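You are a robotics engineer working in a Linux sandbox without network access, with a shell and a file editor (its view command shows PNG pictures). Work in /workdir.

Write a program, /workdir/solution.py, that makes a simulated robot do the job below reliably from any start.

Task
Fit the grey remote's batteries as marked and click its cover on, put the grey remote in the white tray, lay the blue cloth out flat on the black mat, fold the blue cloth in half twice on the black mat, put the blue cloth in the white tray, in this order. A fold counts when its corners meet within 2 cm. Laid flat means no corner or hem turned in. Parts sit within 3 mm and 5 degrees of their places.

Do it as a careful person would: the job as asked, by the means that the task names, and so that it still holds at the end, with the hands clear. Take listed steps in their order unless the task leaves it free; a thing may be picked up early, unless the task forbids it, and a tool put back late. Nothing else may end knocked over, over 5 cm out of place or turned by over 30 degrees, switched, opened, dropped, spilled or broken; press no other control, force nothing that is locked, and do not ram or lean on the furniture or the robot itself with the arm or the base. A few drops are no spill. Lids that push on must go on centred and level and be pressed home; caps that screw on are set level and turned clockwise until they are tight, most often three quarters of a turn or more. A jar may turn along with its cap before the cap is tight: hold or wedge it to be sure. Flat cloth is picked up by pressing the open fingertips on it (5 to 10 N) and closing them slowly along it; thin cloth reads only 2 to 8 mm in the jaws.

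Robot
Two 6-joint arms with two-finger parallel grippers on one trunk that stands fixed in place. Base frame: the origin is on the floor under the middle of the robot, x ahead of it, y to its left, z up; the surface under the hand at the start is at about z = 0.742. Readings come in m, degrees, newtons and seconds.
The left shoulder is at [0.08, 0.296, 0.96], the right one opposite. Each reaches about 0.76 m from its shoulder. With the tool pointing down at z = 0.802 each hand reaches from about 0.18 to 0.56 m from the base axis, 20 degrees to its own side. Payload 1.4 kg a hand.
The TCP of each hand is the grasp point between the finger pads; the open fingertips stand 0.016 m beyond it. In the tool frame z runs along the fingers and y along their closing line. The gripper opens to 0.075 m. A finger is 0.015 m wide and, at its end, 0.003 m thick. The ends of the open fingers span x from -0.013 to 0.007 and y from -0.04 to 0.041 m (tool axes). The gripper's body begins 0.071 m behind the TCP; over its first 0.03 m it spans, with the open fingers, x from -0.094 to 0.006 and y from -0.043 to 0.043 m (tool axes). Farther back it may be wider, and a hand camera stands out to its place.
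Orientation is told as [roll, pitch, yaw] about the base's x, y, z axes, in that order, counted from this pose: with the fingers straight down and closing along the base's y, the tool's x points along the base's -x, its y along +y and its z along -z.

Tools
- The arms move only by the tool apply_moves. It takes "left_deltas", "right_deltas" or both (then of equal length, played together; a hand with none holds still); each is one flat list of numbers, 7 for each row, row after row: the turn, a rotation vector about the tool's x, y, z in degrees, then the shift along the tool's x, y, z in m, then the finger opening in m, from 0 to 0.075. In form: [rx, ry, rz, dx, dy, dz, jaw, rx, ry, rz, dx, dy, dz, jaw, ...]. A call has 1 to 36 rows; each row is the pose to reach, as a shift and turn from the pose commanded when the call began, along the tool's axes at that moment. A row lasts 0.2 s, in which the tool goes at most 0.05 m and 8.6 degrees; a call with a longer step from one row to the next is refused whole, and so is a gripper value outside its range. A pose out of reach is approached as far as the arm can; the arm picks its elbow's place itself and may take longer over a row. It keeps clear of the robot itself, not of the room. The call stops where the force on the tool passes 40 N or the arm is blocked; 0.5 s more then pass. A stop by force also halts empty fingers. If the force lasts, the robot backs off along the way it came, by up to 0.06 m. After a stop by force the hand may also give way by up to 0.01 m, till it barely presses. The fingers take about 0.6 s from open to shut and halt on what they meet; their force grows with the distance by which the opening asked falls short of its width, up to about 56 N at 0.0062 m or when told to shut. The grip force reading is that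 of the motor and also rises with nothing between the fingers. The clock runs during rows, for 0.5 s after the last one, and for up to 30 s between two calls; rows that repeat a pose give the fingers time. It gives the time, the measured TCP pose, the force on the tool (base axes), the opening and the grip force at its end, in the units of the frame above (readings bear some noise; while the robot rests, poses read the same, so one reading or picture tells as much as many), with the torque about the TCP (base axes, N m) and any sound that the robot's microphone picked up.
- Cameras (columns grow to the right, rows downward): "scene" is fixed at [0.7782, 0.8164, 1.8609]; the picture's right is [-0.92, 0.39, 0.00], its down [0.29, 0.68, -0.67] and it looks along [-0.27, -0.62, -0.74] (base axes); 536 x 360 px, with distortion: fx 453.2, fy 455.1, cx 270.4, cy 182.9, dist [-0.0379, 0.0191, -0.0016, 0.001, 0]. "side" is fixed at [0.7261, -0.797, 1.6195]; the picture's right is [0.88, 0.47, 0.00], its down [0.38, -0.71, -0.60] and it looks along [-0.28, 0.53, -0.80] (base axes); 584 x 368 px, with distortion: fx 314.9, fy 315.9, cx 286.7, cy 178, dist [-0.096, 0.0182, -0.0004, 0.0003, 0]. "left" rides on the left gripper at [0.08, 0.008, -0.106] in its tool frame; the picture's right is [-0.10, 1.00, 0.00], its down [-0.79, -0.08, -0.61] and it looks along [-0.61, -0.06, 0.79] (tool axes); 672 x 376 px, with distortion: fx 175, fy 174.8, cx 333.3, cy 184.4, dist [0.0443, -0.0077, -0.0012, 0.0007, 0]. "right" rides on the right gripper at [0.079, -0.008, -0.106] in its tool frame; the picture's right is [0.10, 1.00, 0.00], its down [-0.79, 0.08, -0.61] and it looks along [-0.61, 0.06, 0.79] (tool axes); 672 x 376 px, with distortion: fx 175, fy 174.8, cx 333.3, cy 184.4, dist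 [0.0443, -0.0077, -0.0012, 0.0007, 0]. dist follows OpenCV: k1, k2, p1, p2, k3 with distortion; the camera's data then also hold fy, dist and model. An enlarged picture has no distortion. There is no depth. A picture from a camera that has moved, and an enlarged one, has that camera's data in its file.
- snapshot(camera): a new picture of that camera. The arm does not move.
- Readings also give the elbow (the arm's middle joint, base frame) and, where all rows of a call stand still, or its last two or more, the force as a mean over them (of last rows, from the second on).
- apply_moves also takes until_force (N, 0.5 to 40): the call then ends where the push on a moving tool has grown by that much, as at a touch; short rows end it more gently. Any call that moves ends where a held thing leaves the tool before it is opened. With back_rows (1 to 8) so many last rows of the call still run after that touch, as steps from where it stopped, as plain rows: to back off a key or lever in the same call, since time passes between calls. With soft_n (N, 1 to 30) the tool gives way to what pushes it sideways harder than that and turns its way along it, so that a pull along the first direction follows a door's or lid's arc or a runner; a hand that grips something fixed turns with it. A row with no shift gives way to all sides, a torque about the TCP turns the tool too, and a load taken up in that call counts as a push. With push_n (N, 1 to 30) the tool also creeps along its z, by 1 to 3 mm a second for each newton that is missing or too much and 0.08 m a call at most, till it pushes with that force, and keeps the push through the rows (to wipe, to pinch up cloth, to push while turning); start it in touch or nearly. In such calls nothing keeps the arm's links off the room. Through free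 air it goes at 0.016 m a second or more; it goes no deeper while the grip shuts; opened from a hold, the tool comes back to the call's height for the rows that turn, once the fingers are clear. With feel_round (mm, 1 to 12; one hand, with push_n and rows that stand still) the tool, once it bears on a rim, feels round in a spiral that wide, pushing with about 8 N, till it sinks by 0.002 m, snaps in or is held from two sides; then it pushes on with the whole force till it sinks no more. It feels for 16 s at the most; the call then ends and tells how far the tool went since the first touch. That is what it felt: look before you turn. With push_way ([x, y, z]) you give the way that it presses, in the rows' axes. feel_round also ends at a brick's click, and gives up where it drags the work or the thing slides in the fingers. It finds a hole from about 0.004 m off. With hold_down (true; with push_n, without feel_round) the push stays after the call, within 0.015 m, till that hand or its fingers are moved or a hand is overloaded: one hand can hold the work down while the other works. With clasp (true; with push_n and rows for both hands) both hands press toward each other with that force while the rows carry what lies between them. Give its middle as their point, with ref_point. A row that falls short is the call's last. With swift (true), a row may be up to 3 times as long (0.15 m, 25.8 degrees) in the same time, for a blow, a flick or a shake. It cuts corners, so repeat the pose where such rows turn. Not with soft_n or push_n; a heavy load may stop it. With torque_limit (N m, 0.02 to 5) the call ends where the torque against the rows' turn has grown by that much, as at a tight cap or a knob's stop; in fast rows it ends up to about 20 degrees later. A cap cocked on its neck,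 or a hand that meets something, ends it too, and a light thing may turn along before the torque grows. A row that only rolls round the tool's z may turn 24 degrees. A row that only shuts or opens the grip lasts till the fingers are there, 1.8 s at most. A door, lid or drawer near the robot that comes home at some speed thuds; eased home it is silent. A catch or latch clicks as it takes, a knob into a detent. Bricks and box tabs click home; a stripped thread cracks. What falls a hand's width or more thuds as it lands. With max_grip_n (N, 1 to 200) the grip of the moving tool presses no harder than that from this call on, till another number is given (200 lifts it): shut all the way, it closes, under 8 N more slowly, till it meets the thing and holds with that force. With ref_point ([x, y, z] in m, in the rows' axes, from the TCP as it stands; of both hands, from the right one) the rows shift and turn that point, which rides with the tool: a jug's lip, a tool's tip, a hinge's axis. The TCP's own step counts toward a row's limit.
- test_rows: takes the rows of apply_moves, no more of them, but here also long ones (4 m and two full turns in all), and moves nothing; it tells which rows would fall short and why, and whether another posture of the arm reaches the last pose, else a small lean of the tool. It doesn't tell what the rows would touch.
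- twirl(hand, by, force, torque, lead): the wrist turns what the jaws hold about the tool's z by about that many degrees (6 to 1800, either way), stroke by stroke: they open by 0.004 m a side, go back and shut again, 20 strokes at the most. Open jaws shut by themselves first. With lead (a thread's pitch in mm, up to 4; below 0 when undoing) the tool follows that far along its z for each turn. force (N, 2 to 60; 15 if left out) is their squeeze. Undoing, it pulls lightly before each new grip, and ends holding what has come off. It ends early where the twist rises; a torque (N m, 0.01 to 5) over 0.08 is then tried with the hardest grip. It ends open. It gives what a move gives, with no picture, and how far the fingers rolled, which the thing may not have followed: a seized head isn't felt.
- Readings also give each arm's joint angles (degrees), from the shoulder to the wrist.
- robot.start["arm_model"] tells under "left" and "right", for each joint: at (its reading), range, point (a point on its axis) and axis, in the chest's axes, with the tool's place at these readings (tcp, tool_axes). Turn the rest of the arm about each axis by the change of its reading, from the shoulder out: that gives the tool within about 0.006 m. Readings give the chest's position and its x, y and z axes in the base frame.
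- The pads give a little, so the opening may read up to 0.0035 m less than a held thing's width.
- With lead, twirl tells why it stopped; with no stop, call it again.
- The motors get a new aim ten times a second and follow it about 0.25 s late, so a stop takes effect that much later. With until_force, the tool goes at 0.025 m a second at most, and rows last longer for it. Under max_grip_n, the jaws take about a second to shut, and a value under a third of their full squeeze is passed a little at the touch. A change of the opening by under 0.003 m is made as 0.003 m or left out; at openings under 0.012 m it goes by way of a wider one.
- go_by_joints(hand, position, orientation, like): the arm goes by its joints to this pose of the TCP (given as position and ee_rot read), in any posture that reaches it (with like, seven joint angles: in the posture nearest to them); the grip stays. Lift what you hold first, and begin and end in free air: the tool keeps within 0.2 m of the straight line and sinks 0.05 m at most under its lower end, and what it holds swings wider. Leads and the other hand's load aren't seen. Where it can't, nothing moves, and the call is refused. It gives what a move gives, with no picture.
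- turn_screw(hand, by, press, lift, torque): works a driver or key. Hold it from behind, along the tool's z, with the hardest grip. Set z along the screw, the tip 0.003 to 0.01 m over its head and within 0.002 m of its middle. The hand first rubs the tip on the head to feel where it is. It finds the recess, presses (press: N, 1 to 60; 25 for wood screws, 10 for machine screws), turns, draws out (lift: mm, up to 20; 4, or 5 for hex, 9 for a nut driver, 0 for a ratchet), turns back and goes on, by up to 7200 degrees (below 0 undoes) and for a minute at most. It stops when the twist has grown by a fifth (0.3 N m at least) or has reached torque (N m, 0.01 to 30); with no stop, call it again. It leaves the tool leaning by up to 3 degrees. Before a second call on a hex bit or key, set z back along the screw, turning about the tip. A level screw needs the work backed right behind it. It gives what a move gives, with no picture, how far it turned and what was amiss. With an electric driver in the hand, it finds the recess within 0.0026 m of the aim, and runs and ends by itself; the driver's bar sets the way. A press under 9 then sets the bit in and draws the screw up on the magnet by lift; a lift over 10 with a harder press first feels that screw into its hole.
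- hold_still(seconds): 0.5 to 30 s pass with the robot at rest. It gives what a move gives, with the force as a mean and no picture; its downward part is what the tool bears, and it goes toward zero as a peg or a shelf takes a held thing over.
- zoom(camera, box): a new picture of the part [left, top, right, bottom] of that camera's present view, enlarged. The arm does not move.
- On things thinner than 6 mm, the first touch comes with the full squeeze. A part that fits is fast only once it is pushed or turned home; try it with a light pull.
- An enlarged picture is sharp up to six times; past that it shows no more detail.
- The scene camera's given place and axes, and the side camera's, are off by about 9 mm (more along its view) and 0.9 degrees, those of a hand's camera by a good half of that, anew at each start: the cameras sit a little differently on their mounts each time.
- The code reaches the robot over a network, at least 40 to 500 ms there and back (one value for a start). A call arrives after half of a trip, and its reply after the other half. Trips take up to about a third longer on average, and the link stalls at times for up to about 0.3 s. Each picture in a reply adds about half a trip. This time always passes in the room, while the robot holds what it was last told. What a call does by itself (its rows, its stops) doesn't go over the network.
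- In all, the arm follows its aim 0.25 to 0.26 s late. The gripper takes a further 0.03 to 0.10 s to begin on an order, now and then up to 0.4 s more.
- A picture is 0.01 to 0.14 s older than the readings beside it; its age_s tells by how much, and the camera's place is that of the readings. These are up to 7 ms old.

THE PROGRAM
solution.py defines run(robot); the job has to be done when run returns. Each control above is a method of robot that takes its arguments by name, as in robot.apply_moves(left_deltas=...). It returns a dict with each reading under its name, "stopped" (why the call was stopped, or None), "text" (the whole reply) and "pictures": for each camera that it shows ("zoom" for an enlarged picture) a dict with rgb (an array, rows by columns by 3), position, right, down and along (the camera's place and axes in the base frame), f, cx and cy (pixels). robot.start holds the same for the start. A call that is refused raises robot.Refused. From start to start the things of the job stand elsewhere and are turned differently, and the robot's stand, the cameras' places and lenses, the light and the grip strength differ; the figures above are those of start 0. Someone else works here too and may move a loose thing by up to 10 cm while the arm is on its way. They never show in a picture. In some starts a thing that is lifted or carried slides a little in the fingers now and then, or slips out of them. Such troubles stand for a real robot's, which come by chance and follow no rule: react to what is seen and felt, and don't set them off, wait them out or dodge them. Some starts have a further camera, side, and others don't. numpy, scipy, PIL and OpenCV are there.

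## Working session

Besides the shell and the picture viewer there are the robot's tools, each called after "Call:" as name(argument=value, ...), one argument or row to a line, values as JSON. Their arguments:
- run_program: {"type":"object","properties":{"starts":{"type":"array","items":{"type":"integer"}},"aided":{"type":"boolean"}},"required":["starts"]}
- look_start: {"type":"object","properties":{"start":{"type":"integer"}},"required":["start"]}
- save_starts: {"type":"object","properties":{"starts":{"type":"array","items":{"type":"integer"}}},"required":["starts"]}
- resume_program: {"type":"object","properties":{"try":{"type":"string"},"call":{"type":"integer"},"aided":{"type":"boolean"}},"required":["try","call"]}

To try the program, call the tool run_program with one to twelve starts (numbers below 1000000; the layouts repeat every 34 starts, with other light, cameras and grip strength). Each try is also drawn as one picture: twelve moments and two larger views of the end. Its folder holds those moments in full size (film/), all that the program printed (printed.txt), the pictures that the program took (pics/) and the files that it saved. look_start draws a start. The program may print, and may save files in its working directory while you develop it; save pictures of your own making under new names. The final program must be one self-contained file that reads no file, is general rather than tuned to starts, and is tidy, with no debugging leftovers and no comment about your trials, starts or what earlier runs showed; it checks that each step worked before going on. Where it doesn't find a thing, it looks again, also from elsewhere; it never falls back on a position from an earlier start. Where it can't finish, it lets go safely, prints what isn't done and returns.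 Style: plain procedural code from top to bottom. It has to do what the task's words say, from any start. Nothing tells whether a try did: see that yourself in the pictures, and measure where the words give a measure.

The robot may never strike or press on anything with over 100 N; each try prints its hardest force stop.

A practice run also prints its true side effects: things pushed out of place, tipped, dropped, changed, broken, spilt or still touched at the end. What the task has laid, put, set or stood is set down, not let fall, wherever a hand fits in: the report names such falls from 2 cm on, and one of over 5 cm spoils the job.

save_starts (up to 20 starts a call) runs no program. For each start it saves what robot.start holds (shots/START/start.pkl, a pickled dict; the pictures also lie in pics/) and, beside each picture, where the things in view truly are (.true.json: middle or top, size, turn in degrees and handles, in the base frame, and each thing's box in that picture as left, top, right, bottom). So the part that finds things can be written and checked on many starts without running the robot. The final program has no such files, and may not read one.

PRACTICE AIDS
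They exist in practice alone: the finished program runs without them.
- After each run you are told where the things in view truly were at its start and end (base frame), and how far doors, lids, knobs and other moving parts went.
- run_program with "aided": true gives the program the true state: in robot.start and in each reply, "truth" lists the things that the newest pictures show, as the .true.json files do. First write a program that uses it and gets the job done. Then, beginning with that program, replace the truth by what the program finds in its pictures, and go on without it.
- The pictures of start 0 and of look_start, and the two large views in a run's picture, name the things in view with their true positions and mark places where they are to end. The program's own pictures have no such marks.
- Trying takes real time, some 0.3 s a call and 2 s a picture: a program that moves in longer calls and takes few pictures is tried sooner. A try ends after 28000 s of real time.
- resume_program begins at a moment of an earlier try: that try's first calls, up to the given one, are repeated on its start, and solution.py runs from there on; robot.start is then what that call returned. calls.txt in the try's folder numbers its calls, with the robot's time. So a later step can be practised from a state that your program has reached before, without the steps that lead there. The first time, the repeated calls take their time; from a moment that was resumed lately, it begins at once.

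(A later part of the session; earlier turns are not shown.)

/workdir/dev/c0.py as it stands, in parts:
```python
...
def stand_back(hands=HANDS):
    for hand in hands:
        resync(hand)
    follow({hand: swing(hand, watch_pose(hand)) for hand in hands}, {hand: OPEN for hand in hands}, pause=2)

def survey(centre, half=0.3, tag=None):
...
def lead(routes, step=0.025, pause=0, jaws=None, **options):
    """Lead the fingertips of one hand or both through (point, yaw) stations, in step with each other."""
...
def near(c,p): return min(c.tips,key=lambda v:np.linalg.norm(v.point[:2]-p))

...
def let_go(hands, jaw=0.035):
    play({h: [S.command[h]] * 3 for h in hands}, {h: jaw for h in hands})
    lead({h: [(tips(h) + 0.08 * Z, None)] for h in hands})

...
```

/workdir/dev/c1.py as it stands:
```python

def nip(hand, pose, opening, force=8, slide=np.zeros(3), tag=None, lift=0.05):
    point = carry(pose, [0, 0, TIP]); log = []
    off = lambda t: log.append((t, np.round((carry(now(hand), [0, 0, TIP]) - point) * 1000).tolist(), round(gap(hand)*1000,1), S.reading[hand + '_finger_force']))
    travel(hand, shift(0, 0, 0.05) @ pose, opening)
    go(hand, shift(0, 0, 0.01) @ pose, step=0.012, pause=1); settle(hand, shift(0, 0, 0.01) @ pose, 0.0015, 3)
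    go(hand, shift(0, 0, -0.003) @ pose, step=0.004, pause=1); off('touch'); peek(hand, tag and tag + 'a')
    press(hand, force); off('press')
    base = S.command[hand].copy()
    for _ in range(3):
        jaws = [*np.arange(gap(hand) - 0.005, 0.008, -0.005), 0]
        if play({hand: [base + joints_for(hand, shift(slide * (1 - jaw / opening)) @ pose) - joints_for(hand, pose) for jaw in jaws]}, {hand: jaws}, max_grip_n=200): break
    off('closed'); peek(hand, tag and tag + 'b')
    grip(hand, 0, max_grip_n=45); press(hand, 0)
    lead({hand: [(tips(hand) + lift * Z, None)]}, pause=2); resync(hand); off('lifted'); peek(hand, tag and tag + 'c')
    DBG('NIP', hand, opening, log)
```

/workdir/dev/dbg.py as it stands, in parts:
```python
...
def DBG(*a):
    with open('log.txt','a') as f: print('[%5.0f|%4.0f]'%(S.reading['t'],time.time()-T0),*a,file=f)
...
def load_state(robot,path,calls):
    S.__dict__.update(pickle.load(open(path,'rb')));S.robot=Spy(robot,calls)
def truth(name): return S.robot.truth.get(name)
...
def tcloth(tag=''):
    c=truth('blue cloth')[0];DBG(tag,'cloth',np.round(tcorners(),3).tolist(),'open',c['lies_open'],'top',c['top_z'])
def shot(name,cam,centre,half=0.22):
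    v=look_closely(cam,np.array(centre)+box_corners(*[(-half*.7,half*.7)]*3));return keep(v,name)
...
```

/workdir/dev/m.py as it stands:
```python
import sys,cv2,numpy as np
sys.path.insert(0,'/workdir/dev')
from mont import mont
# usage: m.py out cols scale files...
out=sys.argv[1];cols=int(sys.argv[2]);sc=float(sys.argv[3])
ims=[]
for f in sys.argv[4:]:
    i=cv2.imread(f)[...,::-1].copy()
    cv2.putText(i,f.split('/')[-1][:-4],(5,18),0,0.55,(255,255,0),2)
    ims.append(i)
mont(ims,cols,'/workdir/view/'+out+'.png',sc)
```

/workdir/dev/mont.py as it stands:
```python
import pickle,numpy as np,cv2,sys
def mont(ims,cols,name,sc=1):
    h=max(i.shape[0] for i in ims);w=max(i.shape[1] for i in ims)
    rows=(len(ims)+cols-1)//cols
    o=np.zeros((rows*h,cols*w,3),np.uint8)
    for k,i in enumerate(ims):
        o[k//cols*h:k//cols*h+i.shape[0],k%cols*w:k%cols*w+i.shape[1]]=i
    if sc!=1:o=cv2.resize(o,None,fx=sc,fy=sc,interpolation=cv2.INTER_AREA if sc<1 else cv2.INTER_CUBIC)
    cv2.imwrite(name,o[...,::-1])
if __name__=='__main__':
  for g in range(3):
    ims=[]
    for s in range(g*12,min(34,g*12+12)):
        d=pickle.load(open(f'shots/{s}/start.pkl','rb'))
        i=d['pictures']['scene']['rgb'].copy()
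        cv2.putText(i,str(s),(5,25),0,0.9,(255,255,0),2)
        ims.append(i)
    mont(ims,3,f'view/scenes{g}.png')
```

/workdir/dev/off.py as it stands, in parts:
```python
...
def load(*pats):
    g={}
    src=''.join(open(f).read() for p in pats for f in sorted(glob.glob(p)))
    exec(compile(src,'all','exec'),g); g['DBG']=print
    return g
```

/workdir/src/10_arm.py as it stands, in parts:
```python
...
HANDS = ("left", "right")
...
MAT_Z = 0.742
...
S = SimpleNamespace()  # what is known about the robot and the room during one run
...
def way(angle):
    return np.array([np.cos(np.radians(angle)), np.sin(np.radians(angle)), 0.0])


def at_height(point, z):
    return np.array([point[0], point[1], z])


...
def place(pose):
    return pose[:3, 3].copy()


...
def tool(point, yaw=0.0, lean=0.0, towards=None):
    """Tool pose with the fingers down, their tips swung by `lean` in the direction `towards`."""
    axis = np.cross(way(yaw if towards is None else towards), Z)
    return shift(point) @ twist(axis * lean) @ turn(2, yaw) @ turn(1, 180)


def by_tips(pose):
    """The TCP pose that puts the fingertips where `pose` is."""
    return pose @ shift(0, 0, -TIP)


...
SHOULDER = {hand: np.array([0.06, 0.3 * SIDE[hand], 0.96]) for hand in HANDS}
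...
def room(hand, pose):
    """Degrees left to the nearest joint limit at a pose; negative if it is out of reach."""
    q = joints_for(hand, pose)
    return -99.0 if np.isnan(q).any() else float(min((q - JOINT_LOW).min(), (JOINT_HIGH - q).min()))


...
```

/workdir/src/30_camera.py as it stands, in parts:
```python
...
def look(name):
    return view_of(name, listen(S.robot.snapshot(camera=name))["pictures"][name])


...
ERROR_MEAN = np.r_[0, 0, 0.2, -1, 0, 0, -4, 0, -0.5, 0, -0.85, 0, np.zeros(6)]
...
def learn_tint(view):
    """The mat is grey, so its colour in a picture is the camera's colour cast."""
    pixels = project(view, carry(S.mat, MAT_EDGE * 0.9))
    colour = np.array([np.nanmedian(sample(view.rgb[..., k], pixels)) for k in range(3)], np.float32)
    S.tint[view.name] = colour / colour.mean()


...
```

```bash
cd /workdir && cat src/40_parts.py; cat dev/e9.py dev/b.sh dev/v.sh dev/l.sh
```

```text
# ---------------------------------------------------------------- fitting the rigid things to pictures

def shades_of(view):
    if not hasattr(view, "shades"):
        view.shades = shades(view)
    return view.shades


def block(xs, ys, zs, rounding=0, any_ground=False):
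    """A box or a level rectangle, given in mm, that is paler than the ground around it unless any ground will do."""
    corners = box_corners(xs, ys, zs)
    if rounding:
        outward = np.sign(corners - corners.mean(0))[:, None]
        bulge = unit(box_corners(*[(0, 0.4, 1)] * 3)[1:])
        corners = (corners[:, None] + rounding * outward * (bulge - 1)).reshape(-1, 3)
    corners = corners / 1000

    def outline_from(eye):
        flat = (corners[:, :2] - eye[:2]) / (eye[2] - corners[:, 2:])
        return corners[cv2.convexHull(flat.astype(np.float32), returnPoints=False)[:, 0]]

    return SimpleNamespace(shade="pale", outline=outline_from, any_ground=any_ground)


def red_sleeve(eye):
    """The outline of a battery's red part, as seen from a point given in the battery's own axes."""
    half = np.arccos(min(RADIUS / np.hypot(*eye[1:]), 1))
    front = np.arctan2(eye[2], eye[1]) + np.linspace(-half, half, 15)
    back = front[-1] + np.linspace(0, 2 * np.pi - 2 * half, 15) if eye[0] < SLEEVE[0] else front[::-1]
    return np.array([(x, RADIUS * np.cos(a), RADIUS * np.sin(a)) for x, arc in zip(SLEEVE, (back, front)) for a in arc])


def cap_shows(view, pose):
    """How plainly the sides of a battery's silver cap stand out where they should be, from 0 to 1."""
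    eye = carry(inv(pose), place(view.pose))
    side = unit(np.cross(X, eye))
    seen, steps = shades_of(view), []
    for out in (side, -side):
        inner, outer = (project(view, carry(pose, np.outer(np.linspace(0.013, 0.022, 10), X) + out * (RADIUS + k))) for k in (-0.0018, 0.0012))
        steps.append(np.linalg.norm([weight * (sample(image, inner) - sample(image, outer))
                                     for image, weight in ((np.log(seen.light), 2), (seen.green, 18), (seen.blue, 12))], axis=0))
    return np.minimum(np.nan_to_num(steps, nan=0.3), 1).mean()


def silhouette(view, pose, piece, spacing=5):
    """Points of a piece along its outline in a picture, their pixels and the inward normals."""
    corners = piece.outline(carry(inv(pose), place(view.pose)))
    corners = np.vstack([corners, corners[:1]])
    pixels = project(view, carry(pose, corners))
    if not np.isfinite(pixels).all():
        return np.zeros((0, 3)), np.zeros((0, 2)), np.zeros((0, 2))
    sides = np.diff(pixels, axis=0)
    length = np.r_[0, np.cumsum(np.linalg.norm(sides, axis=1))]
    stations = np.arange(spacing / 2, length[-1], spacing)
    points = np.column_stack([np.interp(stations, length, corners[:, k]) for k in range(3)])
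    inward = np.sign(cv2.contourArea(pixels.astype(np.float32), True)) * np.array([-1, 1])
    return points, project(view, carry(pose, points)), unit(sides)[np.searchsorted(length, stations) - 1][:, ::-1] * inward


def piece_edges(view, pose, pieces, reach):
    """The edges found in a picture within `reach` metres of the pieces' outlines, and how many were looked for."""
    scale = view.lens.matrix[0, 0] / carry(inv(view.pose), place(pose))[2]
    rows, sought = [], 0
    for piece in pieces:
        points, middle, normal = silhouette(view, pose, piece)
        image = getattr(shades_of(view), piece.shade)
        found, strength = find_edges(image, middle, normal, np.clip(np.round(reach * scale), 2, 40), piece.any_ground)
        rows.append(np.column_stack([points, found, normal, np.minimum(strength / 0.1, 1) / scale * 1000])[strength > 0.025])
        sought += np.isfinite(sample(image, middle)).sum()
    rows = np.vstack(rows)
    return (rows[:, :3], rows[:, 3:5], rows[:, 5:7]), rows[:, 7], sought


def line_up(views, pieces, pose, reach, yaws=(0,)):
    """The pose, shifted by up to `reach` over the table and turned by one of the yaws, at which most edges show."""
    steps = np.arange(-reach, reach + 1e-6, reach / 7)
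    offsets, best = box_corners(steps, steps, [0]), (-np.inf, pose)
    for yaw in yaws:
        trial, score = pose @ turn(2, yaw), -np.linalg.norm(offsets, axis=1) / reach
        for view in views:
            across = 0.12 * reach * view.lens.matrix[0, 0] / carry(inv(view.pose), place(pose))[2]
            for piece in pieces:
                points, _, normal = silhouette(view, trial, piece, 8)
                pixels, image = project(view, carry(trial, points + offsets[:, None])), getattr(shades_of(view), piece.shade)
                step = sample(image, pixels + across * normal) - sample(image, pixels - across * normal)
                score = score + np.nansum(np.clip((np.abs(step) if piece.any_ground else step) / 0.08, -0.3, 1), axis=1)
        if score.max() > best[0]:
            best = (score.max(), trial @ shift(offsets[score.argmax()]))
    return best[1]


def fit_pose(views, pieces, pose, spread, reaches=(0.003, 0.0015, 0.001, 0.0006)):
    """Refine a thing's pose on its edges. spread: how far it may be off, in mm and degrees along its own axes.

    Returns the pose and the share of the edges in view that agree with it."""
    step, spread = np.zeros(6), np.asarray(spread, float)

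    def misses(step, reach):
        trial = pose @ nudge(step * spread)
        off = np.concatenate([edge_misses(view, trial, *edges) * weight for view, (edges, weight, _) in zip(views, sightings)])
        soft = 250 * reach
        return np.r_[np.sign(off) * np.sqrt(np.log1p((off / soft) ** 2)), step]

    for reach in reaches:
        sightings = [piece_edges(view, pose @ nudge(step * spread), pieces, reach) for view in views]
        fit = least_squares(misses, step, args=(reach,), max_nfev=15)
        step = fit.x
    return pose @ nudge(step * spread), (np.abs(fit.fun[:-6]) < 0.9).sum() / max(sum(s[2] for s in sightings), 30)


# The remote and the cover have their origin under their middle, a battery in its middle with x toward plus.
BAY = 0.043  # the middle of the bay, along the remote
SLOT = 0.009  # each slot's distance from the remote's middle line
RADIUS, SLEEVE = 0.00715, (-0.025, 0.0105)  # a battery's radius, and where its red part begins and ends
SEAT = 0.0127  # the height of a fitted battery's axis
LID = shift(BAY, 0, 0.0106)  # the fitted cover's place
LABEL = block((-58.7, -8.7), (-11, 11), [22])
ENDS = ((-83.6, 12.2), (74.3, 86))  # the rounded body before and behind the bay
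REMOTE = [LABEL, *(block(xs, (-24, 24), (0, 22), 5.3, any_ground=True) for xs in ENDS)]
OPEN_REMOTE = [LABEL, *(block(xs, (-24, 24), (0, 22), 5.3) for xs in ENDS),
               block((12.5, 16.8), (-16.5, 16.5), [17.3]), block((69.2, 73.5), (-16.5, 16.5), [17.3]),
               block((17, 69), (-1.35, 1.35), [12]), block((12, 74), (17, 23.5), [10.7]), block((12, 74), (-17, -23.5), [10.7])]
COVER = [block((-30.1, 30.1), (-23.6, 23.6), [11.4])]
BATTERY = [SimpleNamespace(shade="red", outline=red_sleeve, any_ground=False)]
TRAY = [block((-155, 155), (-105, 105), (0, 25))]


# ---------------------------------------------------------------- finding the things on the table

CELL = 0.002
TABLE = np.stack([*np.meshgrid(np.arange(0.12, 0.8, CELL), np.arange(-0.74, 0.7, CELL))], -1)


def overhead(views, z):
    """Maps of the table as from above, at the height z: where it looks grey, red, white or black. 0 where unknown."""
    grid = np.dstack([TABLE, np.full(TABLE.shape[:2], z)])
    layers = []
    for view in views:
        seen, pixels = shades_of(view), project(view, grid)
        light, green, blue, red = (sample(getattr(seen, name), pixels) for name in ("light", "green", "blue", "red"))
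        if (green > 0.05).sum() < 500:
            continue
        light /= np.median(light[green > 0.05])
        grey = np.minimum((0.045 - np.abs(green)) / 0.015, np.minimum((0.075 + blue) / 0.02, (light - 0.72) / 0.12))
        kinds = np.clip([grey, (red - 0.22) / 0.08, np.log(light) / 0.4 - 0.8, np.minimum((0.85 - light) / 0.1, (0.2 - red) / 0.05)], -1, 1)
        weight = (np.nan_to_num(blue, nan=1) < 0.075) * (2 if view.name in HANDS else 1)
        layers.append((np.nan_to_num(kinds) * weight, weight))
    return (sum(kinds for kinds, _ in layers) / (sum(weight for _, weight in layers) + 0.2)).astype(np.float32)


def stencil(boxes, yaw):
    """A kernel that adds up the means over boxes, each given as (x0, x1, half width, weight) in metres."""
    reach = max(np.hypot(max(-x0, x1), half) for x0, x1, half, _ in boxes) // CELL + 1
    steps = np.arange(-reach, reach + 1) * CELL
    x, y = np.moveaxis(np.stack(np.meshgrid(steps, steps), -1) @ turn(2, yaw)[:2, :2], 2, 0)
    masks = [np.clip(np.minimum(np.minimum(x - x0, x1 - x), half - np.abs(y)) / CELL + 0.5, 0, 1) for x0, x1, half, _ in boxes]
    return sum(mask / mask.sum() * box[3] for mask, box in zip(masks, boxes)).astype(np.float32)


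def best_match(parts, yaws, allowed, z):
    """The pose and score of the best fit of (map, boxes) pairs among the allowed cells."""
    rows, columns = np.nonzero(allowed)
    window = np.s_[max(rows.min() - 110, 0):rows.max() + 110, max(columns.min() - 110, 0):columns.max() + 110]
    best = (None, -np.inf)
    for yaw in yaws:
        scores = sum(cv2.filter2D(image[window], -1, stencil(boxes, yaw), borderType=cv2.BORDER_CONSTANT) for image, boxes in parts)
        _, score, _, (i, j) = cv2.minMaxLoc(scores, allowed[window].astype(np.uint8))
        if score > best[1]:
            best = (shift(*TABLE[window][j, i], z) @ turn(2, yaw), score)
    return best


def within(pose, half_x, half_y):
    """The table's cells inside a rectangle about a pose."""
    return (np.abs((TABLE - pose[:2, 3]) @ turn(2, yaw_of(pose))[:2, :2]) < [half_x, half_y]).all(2)


def disc(diameter):
    return cv2.getStructuringElement(cv2.MORPH_ELLIPSE, (round(diameter / CELL) | 1,) * 2)


def spot_remote(views, allowed):
    """On the table the remote shows by its grey body, in the tray only by its label as a small white patch."""
    grey, red, white, _ = overhead(views, TABLE_Z + 0.02)
    label, body = (-0.0587, -0.0087, 0.011), (-0.075, 0.075, 0.021)
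    small, large = (cv2.morphologyEx(cv2.blur(white, (3, 3)), cv2.MORPH_OPEN, disc(size)) for size in (0.014, 0.032))
    on_table = [(np.maximum(grey, red), [(-0.085, 0.085, 0.024, 1.6), (-0.093, 0.093, 0.033, -1.4)]), (white, [(*label, 0.6), (*body, -0.6)])]
    in_tray = [(small - large, [(*label, 1.0)]), (white, [(*body, -0.3), (*label, 0.1)]), (grey, [(*body, 0.4)])]
    tray = cv2.dilate(cv2.morphologyEx(grey, cv2.MORPH_OPEN, disc(0.08)), disc(0.03)) > 0
    matches = [best_match(parts, range(0, 360, 5), cells, TABLE_Z)
               for parts, cells in ((on_table, allowed & ~tray), (in_tray, allowed & tray)) if cells.any()]
    return max(matches, key=lambda match: match[1])


def spot_cover(views, allowed, remote):
    body = within(remote, 0.088, 0.027) & ~within(remote @ LID, 0.031, 0.03)
    grey = np.where(body, -1, overhead(views, TABLE_Z + 0.011)[0]).astype(np.float32)
    return best_match([(grey, [(-0.0305, 0.0305, 0.024, 1.4), (-0.039, 0.039, 0.032, -1.2)])], range(0, 180, 5), allowed, TABLE_Z)


def spot_battery(views, allowed, fitted):
    grey, red, _, _ = overhead(views, TABLE_Z + 0.009)
    for pose in fitted:
        red[within(pose, 0.033, 0.013)] = -1
    parts = [(red, [(-0.025, 0.0105, 0.007, 0.85), (-0.031, 0.017, 0.012, -0.7)]), (grey, [(0.011, 0.024, 0.006, 0.04)])]
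    return best_match(parts, range(0, 360, 10), allowed, TABLE_Z + 0.007)


def spot_tray(views, allowed):
    grey = overhead(views, TABLE_Z + 0.012)[0]
    return best_match([(grey, [(-0.155, 0.155, 0.105, 2.0), (-0.175, 0.175, 0.125, -1.8)])], range(0, 180, 4), allowed, TABLE_Z)


def printed_marks():
    """The drawing on a slot's floor, at 5 pixels a mm about the slot's middle, with its plus end on the right."""
    ink = np.zeros((61, 241), np.float32)
    for x0, x1, y0, y1 in ((-21.8, 18.7, -4.7, -4.7), (-21.8, 18.7, 4.7, 4.7), (-21.8, -21.8, -4.7, 4.7), (18.7, 18.7, -4.7, 4.7),
                           (19, 21.4, -1.4, 1.4), (10.2, 15, 1, 1.6), (12.3, 12.9, -0.6, 3.2), (-18.7, -13, -0.2, 0.4)):
        ink[round(28.5 + 5 * y0):round(32.5 + 5 * y1), round(118.5 + 5 * x0):round(122.5 + 5 * x1)] = 1
    return cv2.GaussianBlur(ink, (0, 0), 1.5)


def read_marks(view, remote, slot):
    """How much better the slot's drawing fits with plus toward the remote's +x than the other way round."""
    x, y = np.meshgrid(np.arange(-128, 129) / 5000, np.arange(-38, 39) / 5000)
    floor = carry(remote, np.dstack([BAY + x, slot * SLOT + y, np.full(x.shape, 0.0055)]))
    light = np.log(np.nan_to_num(sample(shades_of(view).light, project(view, floor)), nan=1))
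    light = np.uint8(np.clip(128 + 80 * (light - np.median(light)), 0, 255))
    ink = np.minimum(np.abs(light - cv2.medianBlur(light, 31).astype(np.float32)), 20)
    inner = np.s_[14:-14, :]
    scores = [cv2.matchTemplate(ink[inner], np.ascontiguousarray(marks[inner]), cv2.TM_CCOEFF_NORMED).max()
              for marks in (printed_marks(), printed_marks()[::-1, ::-1])]
    return scores[0] - scores[1]




@guard
def run(robot):
    st=int(os.getcwd().split('start')[-1])
    begin(Spy(robot));get_bearings();save_state('cal')
    S.place={};S.filled=[];S.load=None;S.table=table_cells(look_over())
    attempt(read_slots)
    for slot in(1,-1): attempt(fit_part,'battery',slot)
    save_state('two')
    attempt(fit_part,'cover',0);save_state('closed')
    attempt(stow_remote);park('right');save_state('stowed')
    search('right','remote')
#!/bin/bash
cd /workdir; cat "$@" > solution.py; python3 -m py_compile solution.py
#!/bin/bash
# v.sh glob cols scale : log + montage of last run(s)
cd /workdir; date; N=$(ls -d runs/*|tail -1|cut -c1-8); for R in $(ls -d $N*); do echo $R; cat $R/log.txt | cut -c1-${W:-220} | tail -${T:-60}; done
if [ -n "$1" ]; then python3 dev/m.py a ${2:-3} ${3:-0.8} $(ls $N*/$1.png | grep -v film.png); fi
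#!/bin/bash
# l.sh [regex of lines to keep] : filtered logs of last run
cd /workdir; date; N=$(ls -d runs/*|tail -1|cut -c1-8); for R in $(ls -d $N*); do echo "== $R"; grep -E "${1:-.}" $R/log.txt | grep -v -E '^ *(File|try: f)|~~|\^\^' | sed -E 's/^\[ *([0-9]+)\|[ 0-9]+\]/\1/; s/np.float(32|64)//g; s/ +/ /g; s/\.0\b//g' | cut -c1-${W:-150} | tail -${T:-80}; done
```

```bash
cd /workdir && cat > dev/e7.py <<'EOF'
@guard
def run(robot):
    load_state(robot,'/workdir/runs/020_start1/half.pkl',244); S.tint={n:np.ones(3,np.float32) for n in S.lens}
    for n in S.lens: learn_tint(look(n))
    DBG(S.tint, truth('blue cloth'))
    m=place(S.mat);c=survey(m,tag='s0');tcloth()
    for h,p,inward,t in(('right',[.2,-.3],45,'p'),('left',[.2,.3],-45,'q')):
        v=near(c,p);pt=at_height(v.apex+.026*way(inward),MAT_Z)
        nip(h,by_tips(tool(pt,inward)),.068,tag=t);tcloth()
        lead({h:[(pt+.006*Z,None)]});let_go([h]);stand_back([h]);shot(t+'d','scene',c.middle,.2);tcloth()
EOF
dev/b.sh src/[123]*.py dev/dbg.py dev/c0.py dev/c1.py dev/e7.py
```

```text
(no output)
```

Call:
resume_program(
  try="020_start1",
  call=244,
  aided=true,
)

```text
start 1: the program ran to its end; ended at 422 s after 46 calls; force stops 0; side effects: none; picture: runs/051_start1/film.png
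truly, at the start (base frame, m): grey remote middle [0.362, 0.299, 0.751], turned -94.0 degrees; red battery middle [0.269, 0.489, 0.747], turned 28.0 degrees; red battery middle [0.223, 0.281, 0.747], turned -67.0 degrees; battery cover middle [0.288, 0.243, 0.746], turned -81.0 degrees; white tray top [0.485, -0.418, 0.744], turned -67.0 degrees; blue cloth middle [0.549, 0.351, 0.757], its own corners [[0.447, 0.368, 0.741], [0.49, 0.269, 0.741], [0.627, 0.377, 0.741], [0.498, 0.445, 0.747]], 30% lying open; black mat top [0.436, -0.03, 0.742], turned -90.0 degrees; battery rest middle [0.269, 0.35, 0.745], turned -90.0 degrees
truly, at the end (base frame, m): grey remote middle [0.362, 0.299, 0.751], turned -94.0 degrees; red battery middle [0.269, 0.489, 0.747], turned 28.0 degrees; red battery middle [0.223, 0.281, 0.747], turned -67.0 degrees; battery cover middle [0.288, 0.243, 0.746], turned -81.0 degrees; white tray top [0.485, -0.418, 0.744], turned -67.0 degrees; blue cloth middle [0.41, -0.033, 0.748], its own corners [[0.36, 0.122, 0.752], [0.362, 0.122, 0.752], [0.338, -0.171, 0.762], [0.33, -0.166, 0.748]], 44% lying open; black mat top [0.436, -0.03, 0.742], turned -90.0 degrees; battery rest middle [0.269, 0.35, 0.745], turned -90.0 degrees; white tray middle [0.485, -0.418, 0.752], turned -67.0 degrees
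```

```bash
cd /workdir && W=900 dev/v.sh '[pqs]*' 3 0.6
```

```text
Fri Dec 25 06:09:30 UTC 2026
runs/051_start1
[  364|   2] {'scene': array([1.0556, 0.9817, 0.9627], dtype=float32), 'right': array([1.0425, 1.0027, 0.9548], dtype=float32), 'left': array([1.0445, 1.0061, 0.9494], dtype=float32), 'side': array([1.1486, 0.9825, 0.8689], dtype=float32)} [{'name': 'blue cloth', 'centre': [0.417, -0.026, 0.746], 'corners': [[0.504, 0.122, 0.743], [0.348, 0.129, 0.747], [0.341, -0.182, 0.749], [0.48, -0.188, 0.743]], 'top_z': 0.763, 'own_corners': [[0.353, 0.121, 0.746], [0.348, 0.129, 0.747], [0.341, -0.182, 0.749], [0.335, -0.158, 0.744]], 'lies_open': 0.48}]
[  364|   4] s0 area 0.49 [(0, [0.479, -0.205], 90, 0.9, 0.2), (1, [0.504, 0.104], 80, 4.1, 0.16), (2, [0.352, 0.11], 82, 2.5, 0.14), (3, [0.344, -0.197], 99, 3.9, 0.15)]
[  364|   4]  cloth [[0.355, 0.104, 0.746], [0.35, 0.112, 0.747], [0.342, -0.199, 0.749], [0.336, -0.175, 0.744]] open 0.48 top 0.763
[  374|  15]    >> call 259 ['stopped in row 3 (right hand): the held thing left the tool; the commanded pose is now the measured one']
[  387|  38] NIP right 0.068 [('touch', [1.0, 0.0, 2.0], 67.9, 0.0), ('press', [1.0, 0.0, 1.0], 67.9, 0.0), ('closed', [1.0, 0.0, 1.0], 6.5, 5.6), ('lifted', [4.0, 1.0, 52.0], 3.4, 55.8)]
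[  387|  38]  cloth [[0.347, 0.095, 0.747], [0.341, 0.093, 0.746], [0.361, -0.182, 0.814], [0.354, -0.188, 0.802]] open 0.42 top 0.825
[  393|  45]  cloth [[0.347, 0.095, 0.747], [0.341, 0.093, 0.746], [0.352, -0.195, 0.765], [0.343, -0.191, 0.753]] open 0.45 top 0.778
[  416|  80] NIP left 0.068 [('touch', [2.0, 1.0, 1.0], 68.0, 0.2), ('press', [2.0, 1.0, 0.0], 68.0, 0.1), ('closed', [-6.0, -7.0, 0.0], 4.0, 9.0), ('lifted', [4.0, -11.0, 56.0], 2.5, 56.5)]
[  416|  80]  cloth [[0.361, 0.093, 0.802], [0.359, 0.097, 0.797], [0.342, -0.189, 0.763], [0.333, -0.184, 0.748]] open 0.42 top 0.816
[  422|  88]  cloth [[0.362, 0.105, 0.752], [0.364, 0.105, 0.752], [0.339, -0.188, 0.762], [0.331, -0.183, 0.748]] open 0.44 top 0.775
```

View /workdir/view/a.png

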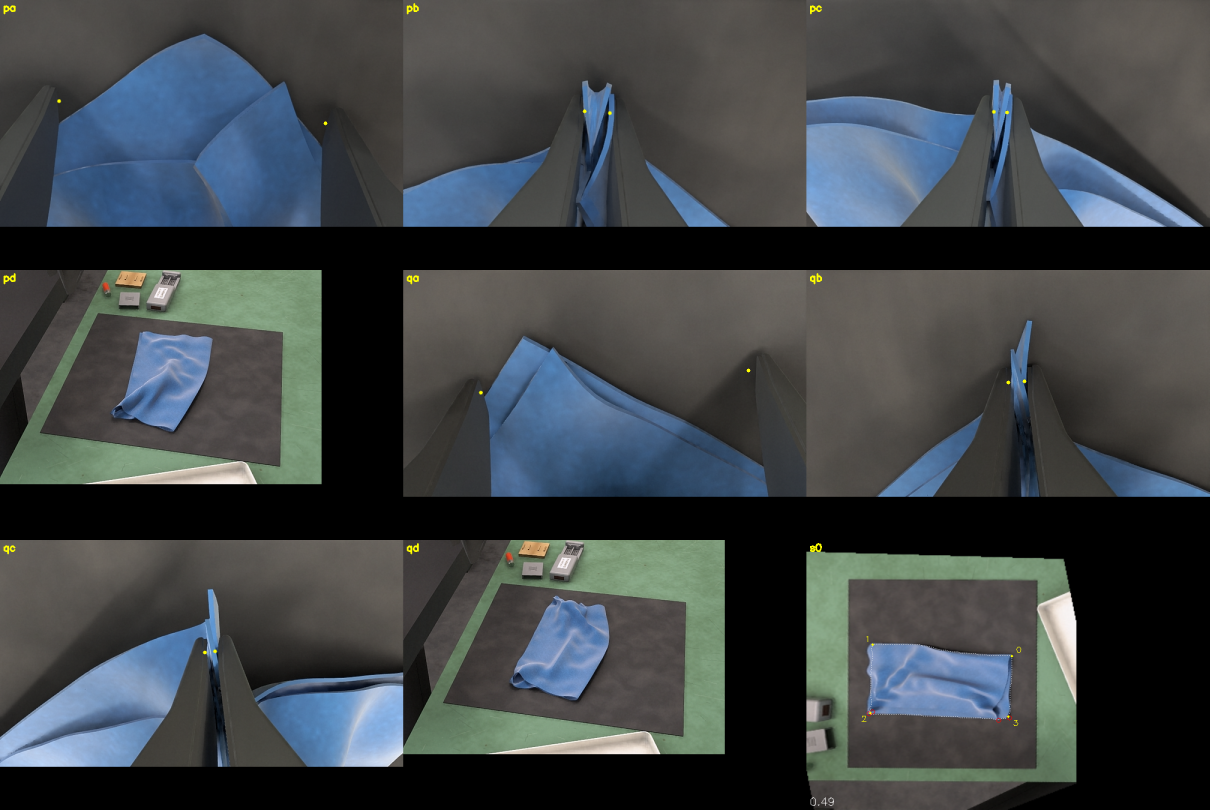

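```bash
cd /workdir
cat dev/off.py; cat > dev/t.py <<'EOF'
import sys,time;sys.path.insert(0,'dev')
from off import *
exec(''.join(open(f).read() for f in ['src/10_arm.py','src/20_motion.py','src/30_camera.py']))
S.errors={h:ERROR_MEAN.copy() for h in HANDS}
t=time.time();n=0
for rel in (0,45,-45,90):
  print('rel',rel)
  for z in (.745,.85,.95,1.05,1.1,1.15,1.2):
    row=[]
    for r in np.arange(.25,.76,.05):
        p=SHOULDER['left']*[1,1,0]+[r,0,z];L=None
        for lean in range(0,125,5):
            n+=1
            if room('left',by_tips(tool(p,rel,lean,0)))>4: L=lean;break
        row.append(L)
    print(z,row)
print((time.time()-t)/n)
import json,glob
for f in sorted(glob.glob('shots/*/pics/*scene.true.json'))[:3]:
    print([t for t in json.load(open(f)) if 'cloth' in t['name']] if isinstance(json.load(open(f)),list) else list(json.load(open(f))))
EOF
OMP_NUM_THREADS=1 python3 dev/t.py
```

```text
import sys,glob,pickle,os
os.chdir('/workdir')
def load(*pats):
    g={}
    src=''.join(open(f).read() for p in pats for f in sorted(glob.glob(p)))
    exec(compile(src,'all','exec'),g); g['DBG']=print
    return g
rel 0
0.745 [0, 0, 0, 0, 0, 5, 15, 30, 40, 55, 75]
0.85 [0, 0, 0, 0, 0, 10, 20, 30, 45, 55, 70]
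0.95 [0, 0, 0, 5, 10, 20, 30, 40, 50, 60, 75]
1.05 [15, 15, 20, 20, 25, 35, 40, 50, 60, 70, 85]
1.1 [25, 25, 25, 30, 35, 40, 50, 55, 65, 75, 90]
1.15 [40, 35, 35, 40, 45, 50, 55, 65, 75, 85, 100]
1.2 [45, 45, 45, 50, 50, 60, 65, 70, 80, 90, 115]
rel 45
0.745 [0, 0, 0, 0, 0, 5, 15, 25, 35, 50, 70]
0.85 [0, 0, 0, 0, 0, 10, 20, 30, 40, 50, 70]
0.95 [0, 0, 0, 5, 10, 15, 25, 35, 45, 60, 75]
1.05 [15, 15, 15, 20, 25, 30, 40, 50, 60, 70, 85]
1.1 [25, 25, 25, 30, 30, 40, 45, 55, 65, 75, 90]
1.15 [35, 35, 35, 35, 40, 45, 55, 60, 70, 80, 100]
1.2 [45, 45, 45, 45, 50, 55, 60, 70, 80, 90, None]
rel -45
0.745 [0, 0, 0, 0, 0, 5, 15, 25, 35, 50, 70]
0.85 [0, 0, 0, 0, 0, 10, 20, 30, 40, 50, 70]
0.95 [0, 0, 0, 5, 10, 15, 25, 35, 45, 60, 75]
1.05 [15, 15, 15, 20, 25, 30, 40, 50, 60, 70, 85]
1.1 [25, 25, 25, 30, 30, 40, 45, 55, 65, 75, 90]
1.15 [35, 35, 35, 35, 40, 45, 55, 60, 70, 80, 100]
1.2 [45, 45, 45, 45, 50, 55, 60, 70, 80, 90, None]
rel 90
0.745 [0, 0, 0, 0, 0, 0, 10, 20, 30, 45, 65]
0.85 [0, 0, 0, 0, 0, 0, 10, 25, 35, 45, 60]
0.95 [0, 0, 0, 0, 5, 10, 20, 30, 40, 50, 65]
1.05 [15, 15, 15, 15, 20, 25, 30, 40, 50, 60, 75]
1.1 [25, 25, 25, 25, 30, 30, 40, 50, 55, 70, 85]
1.15 [35, 35, 30, 35, 35, 40, 45, 55, 65, 75, 95]
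1.2 [45, 40, 40, 40, 45, 50, 55, 65, 70, 85, None]
0.00018377821859507363
['time_s', 'things']
['time_s', 'things']
['time_s', 'things']
```

```bash
cd /workdir && cat > dev/t.py <<'EOF'
import json,glob,numpy as np
for s in range(34):
    f=glob.glob(f'shots/{s}/pics/*scene.true.json')[0]
    T={t['name']:t for t in json.load(open(f))['things']}
    c=T['blue cloth'];m=T['black mat'];t=T.get('white tray',{})
    print(s,'mat',m['top'][:2],'cloth',c['centre'][:2],c['top_z'],c['lies_open'],'tray',(t.get('top') or t.get('centre') or [0,0])[:2],t.get('yaw'),'rest',T.get('battery rest',{}).get('centre',[0,0])[:2])
print(c)
EOF
python3 dev/t.py; python3 dev/m.py a 3 0.7 shots/{0,15,23,9,18,14}/pics/000_scene.png
```

```text
0 mat [0.486, -0.08] cloth [0.645, 0.296] 0.81 0.23 tray [0.516, -0.465] -70.0 rest [0.319, 0.3]
1 mat [0.436, -0.03] cloth [0.549, 0.351] 0.797 0.3 tray [0.485, -0.418] -67.0 rest [0.269, 0.35]
2 mat [0.436, -0.08] cloth [0.616, 0.302] 0.798 0.26 tray [0.407, -0.463] -75.0 rest [0.269, 0.3]
3 mat [0.486, -0.08] cloth [0.659, 0.265] 0.798 0.25 tray [0.464, -0.469] -98.0 rest [0.319, 0.3]
4 mat [0.486, -0.08] cloth [0.661, 0.272] 0.798 0.25 tray [0.484, -0.442] -93.0 rest [0.319, 0.3]
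5 mat [0.436, -0.03] cloth [0.554, 0.313] 0.803 0.24 tray [0.502, -0.415] -71.0 rest [0.269, 0.35]
6 mat [0.486, -0.13] cloth [0.642, 0.252] 0.818 0.22 tray [0.47, -0.489] -96.0 rest [0.319, 0.25]
7 mat [0.486, -0.08] cloth [0.641, 0.314] 0.803 0.25 tray [0.45, -0.471] -105.0 rest [0.319, 0.3]
8 mat [0.486, -0.08] cloth [0.645, 0.216] 0.798 0.26 tray [0.534, -0.468] -84.0 rest [0.319, 0.3]
9 mat [0.486, -0.18] cloth [0.615, 0.141] 0.835 0.21 tray [0.504, -0.526] -90.0 rest [0.371, 0.237]
10 mat [0.536, -0.03] cloth [0.687, 0.319] 0.821 0.2 tray [0.507, -0.42] -86.0 rest [0.369, 0.35]
11 mat [0.536, -0.13] cloth [0.638, 0.22] 0.8 0.23 tray [0.485, -0.506] -95.0 rest [0.369, 0.25]
12 mat [0.386, -0.08] cloth [0.57, 0.272] 0.8 0.25 tray [0.383, -0.463] -81.0 rest [0.219, 0.3]
13 mat [0.486, -0.08] cloth [0.654, 0.244] 0.797 0.26 tray [0.465, -0.444] -90.0 rest [0.319, 0.3]
14 mat [0.436, 0.02] cloth [0.606, 0.339] 0.798 0.25 tray [0.509, -0.366] -76.0 rest [0.269, 0.4]
15 mat [0.536, -0.18] cloth [0.718, 0.204] 0.803 0.26 tray [0.551, -0.524] -91.0 rest [0.366, 0.244]
16 mat [0.436, -0.13] cloth [0.57, 0.183] 0.801 0.26 tray [0.38, -0.498] -91.0 rest [0.263, 0.24]
17 mat [0.486, -0.08] cloth [0.629, 0.25] 0.799 0.27 tray [0.492, -0.452] -99.0 rest [0.319, 0.3]
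18 mat [0.386, -0.18] cloth [0.554, 0.18] 0.796 0.24 tray [0.354, -0.569] -89.0 rest [0.203, 0.22]
19 mat [0.436, -0.13] cloth [0.554, 0.213] 0.803 0.24 tray [0.43, -0.47] -90.0 rest [0.273, 0.228]
20 mat [0.486, -0.08] cloth [0.657, 0.243] 0.843 0.2 tray [0.465, -0.462] -75.0 rest [0.376, 0.286]
21 mat [0.436, -0.08] cloth [0.609, 0.31] 0.81 0.25 tray [0.4, -0.469] -88.0 rest [0.269, 0.3]
22 mat [0.536, -0.08] cloth [0.651, 0.352] 0.798 0.3 tray [0.51, -0.47] -105.0 rest [0.353, 0.277]
23 mat [0.486, 0.02] cloth [0.641, 0.418] 0.806 0.27 tray [0.442, -0.325] -89.0 rest [0.319, 0.4]
24 mat [0.536, -0.13] cloth [0.708, 0.231] 0.801 0.23 tray [0.49, -0.474] -88.0 rest [0.376, 0.292]
25 mat [0.436, -0.03] cloth [0.602, 0.357] 0.8 0.29 tray [0.512, -0.38] -95.0 rest [0.269, 0.35]
26 mat [0.386, -0.13] cloth [0.488, 0.231] 0.84 0.21 tray [0.394, -0.481] -95.0 rest [0.219, 0.25]
27 mat [0.436, 0.02] cloth [0.591, 0.357] 0.801 0.27 tray [0.395, -0.324] -87.0 rest [0.28, 0.389]
28 mat [0.486, -0.13] cloth [0.64, 0.217] 0.805 0.22 tray [0.459, -0.502] -105.0 rest [0.314, 0.283]
29 mat [0.486, -0.13] cloth [0.63, 0.217] 0.805 0.25 tray [0.517, -0.489] -86.0 rest [0.319, 0.25]
30 mat [0.486, -0.08] cloth [0.65, 0.262] 0.805 0.22 tray [0.464, -0.457] -84.0 rest [0.319, 0.3]
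31 mat [0.536, -0.13] cloth [0.661, 0.203] 0.824 0.21 tray [0.502, -0.468] -92.0 rest [0.356, 0.265]
32 mat [0.436, -0.03] cloth [0.62, 0.319] 0.799 0.26 tray [0.377, -0.421] -89.0 rest [0.269, 0.35]
33 mat [0.536, -0.13] cloth [0.686, 0.179] 0.801 0.24 tray [0.518, -0.485] -86.0 rest [0.369, 0.25]
{'name': 'blue cloth', 'centre': [0.686, 0.179, 0.761], 'corners': [[0.766, 0.1, 0.75], [0.768, 0.242, 0.742], [0.593, 0.23, 0.749], [0.607, 0.135, 0.742]], 'top_z': 0.801, 'own_corners': [[0.606, 0.233, 0.741], [0.607, 0.135, 0.742], [0.753, 0.12, 0.741], [0.69, 0.271, 0.748]], 'lies_open': 0.24, 'box': [333, 119, 375, 155]}
```

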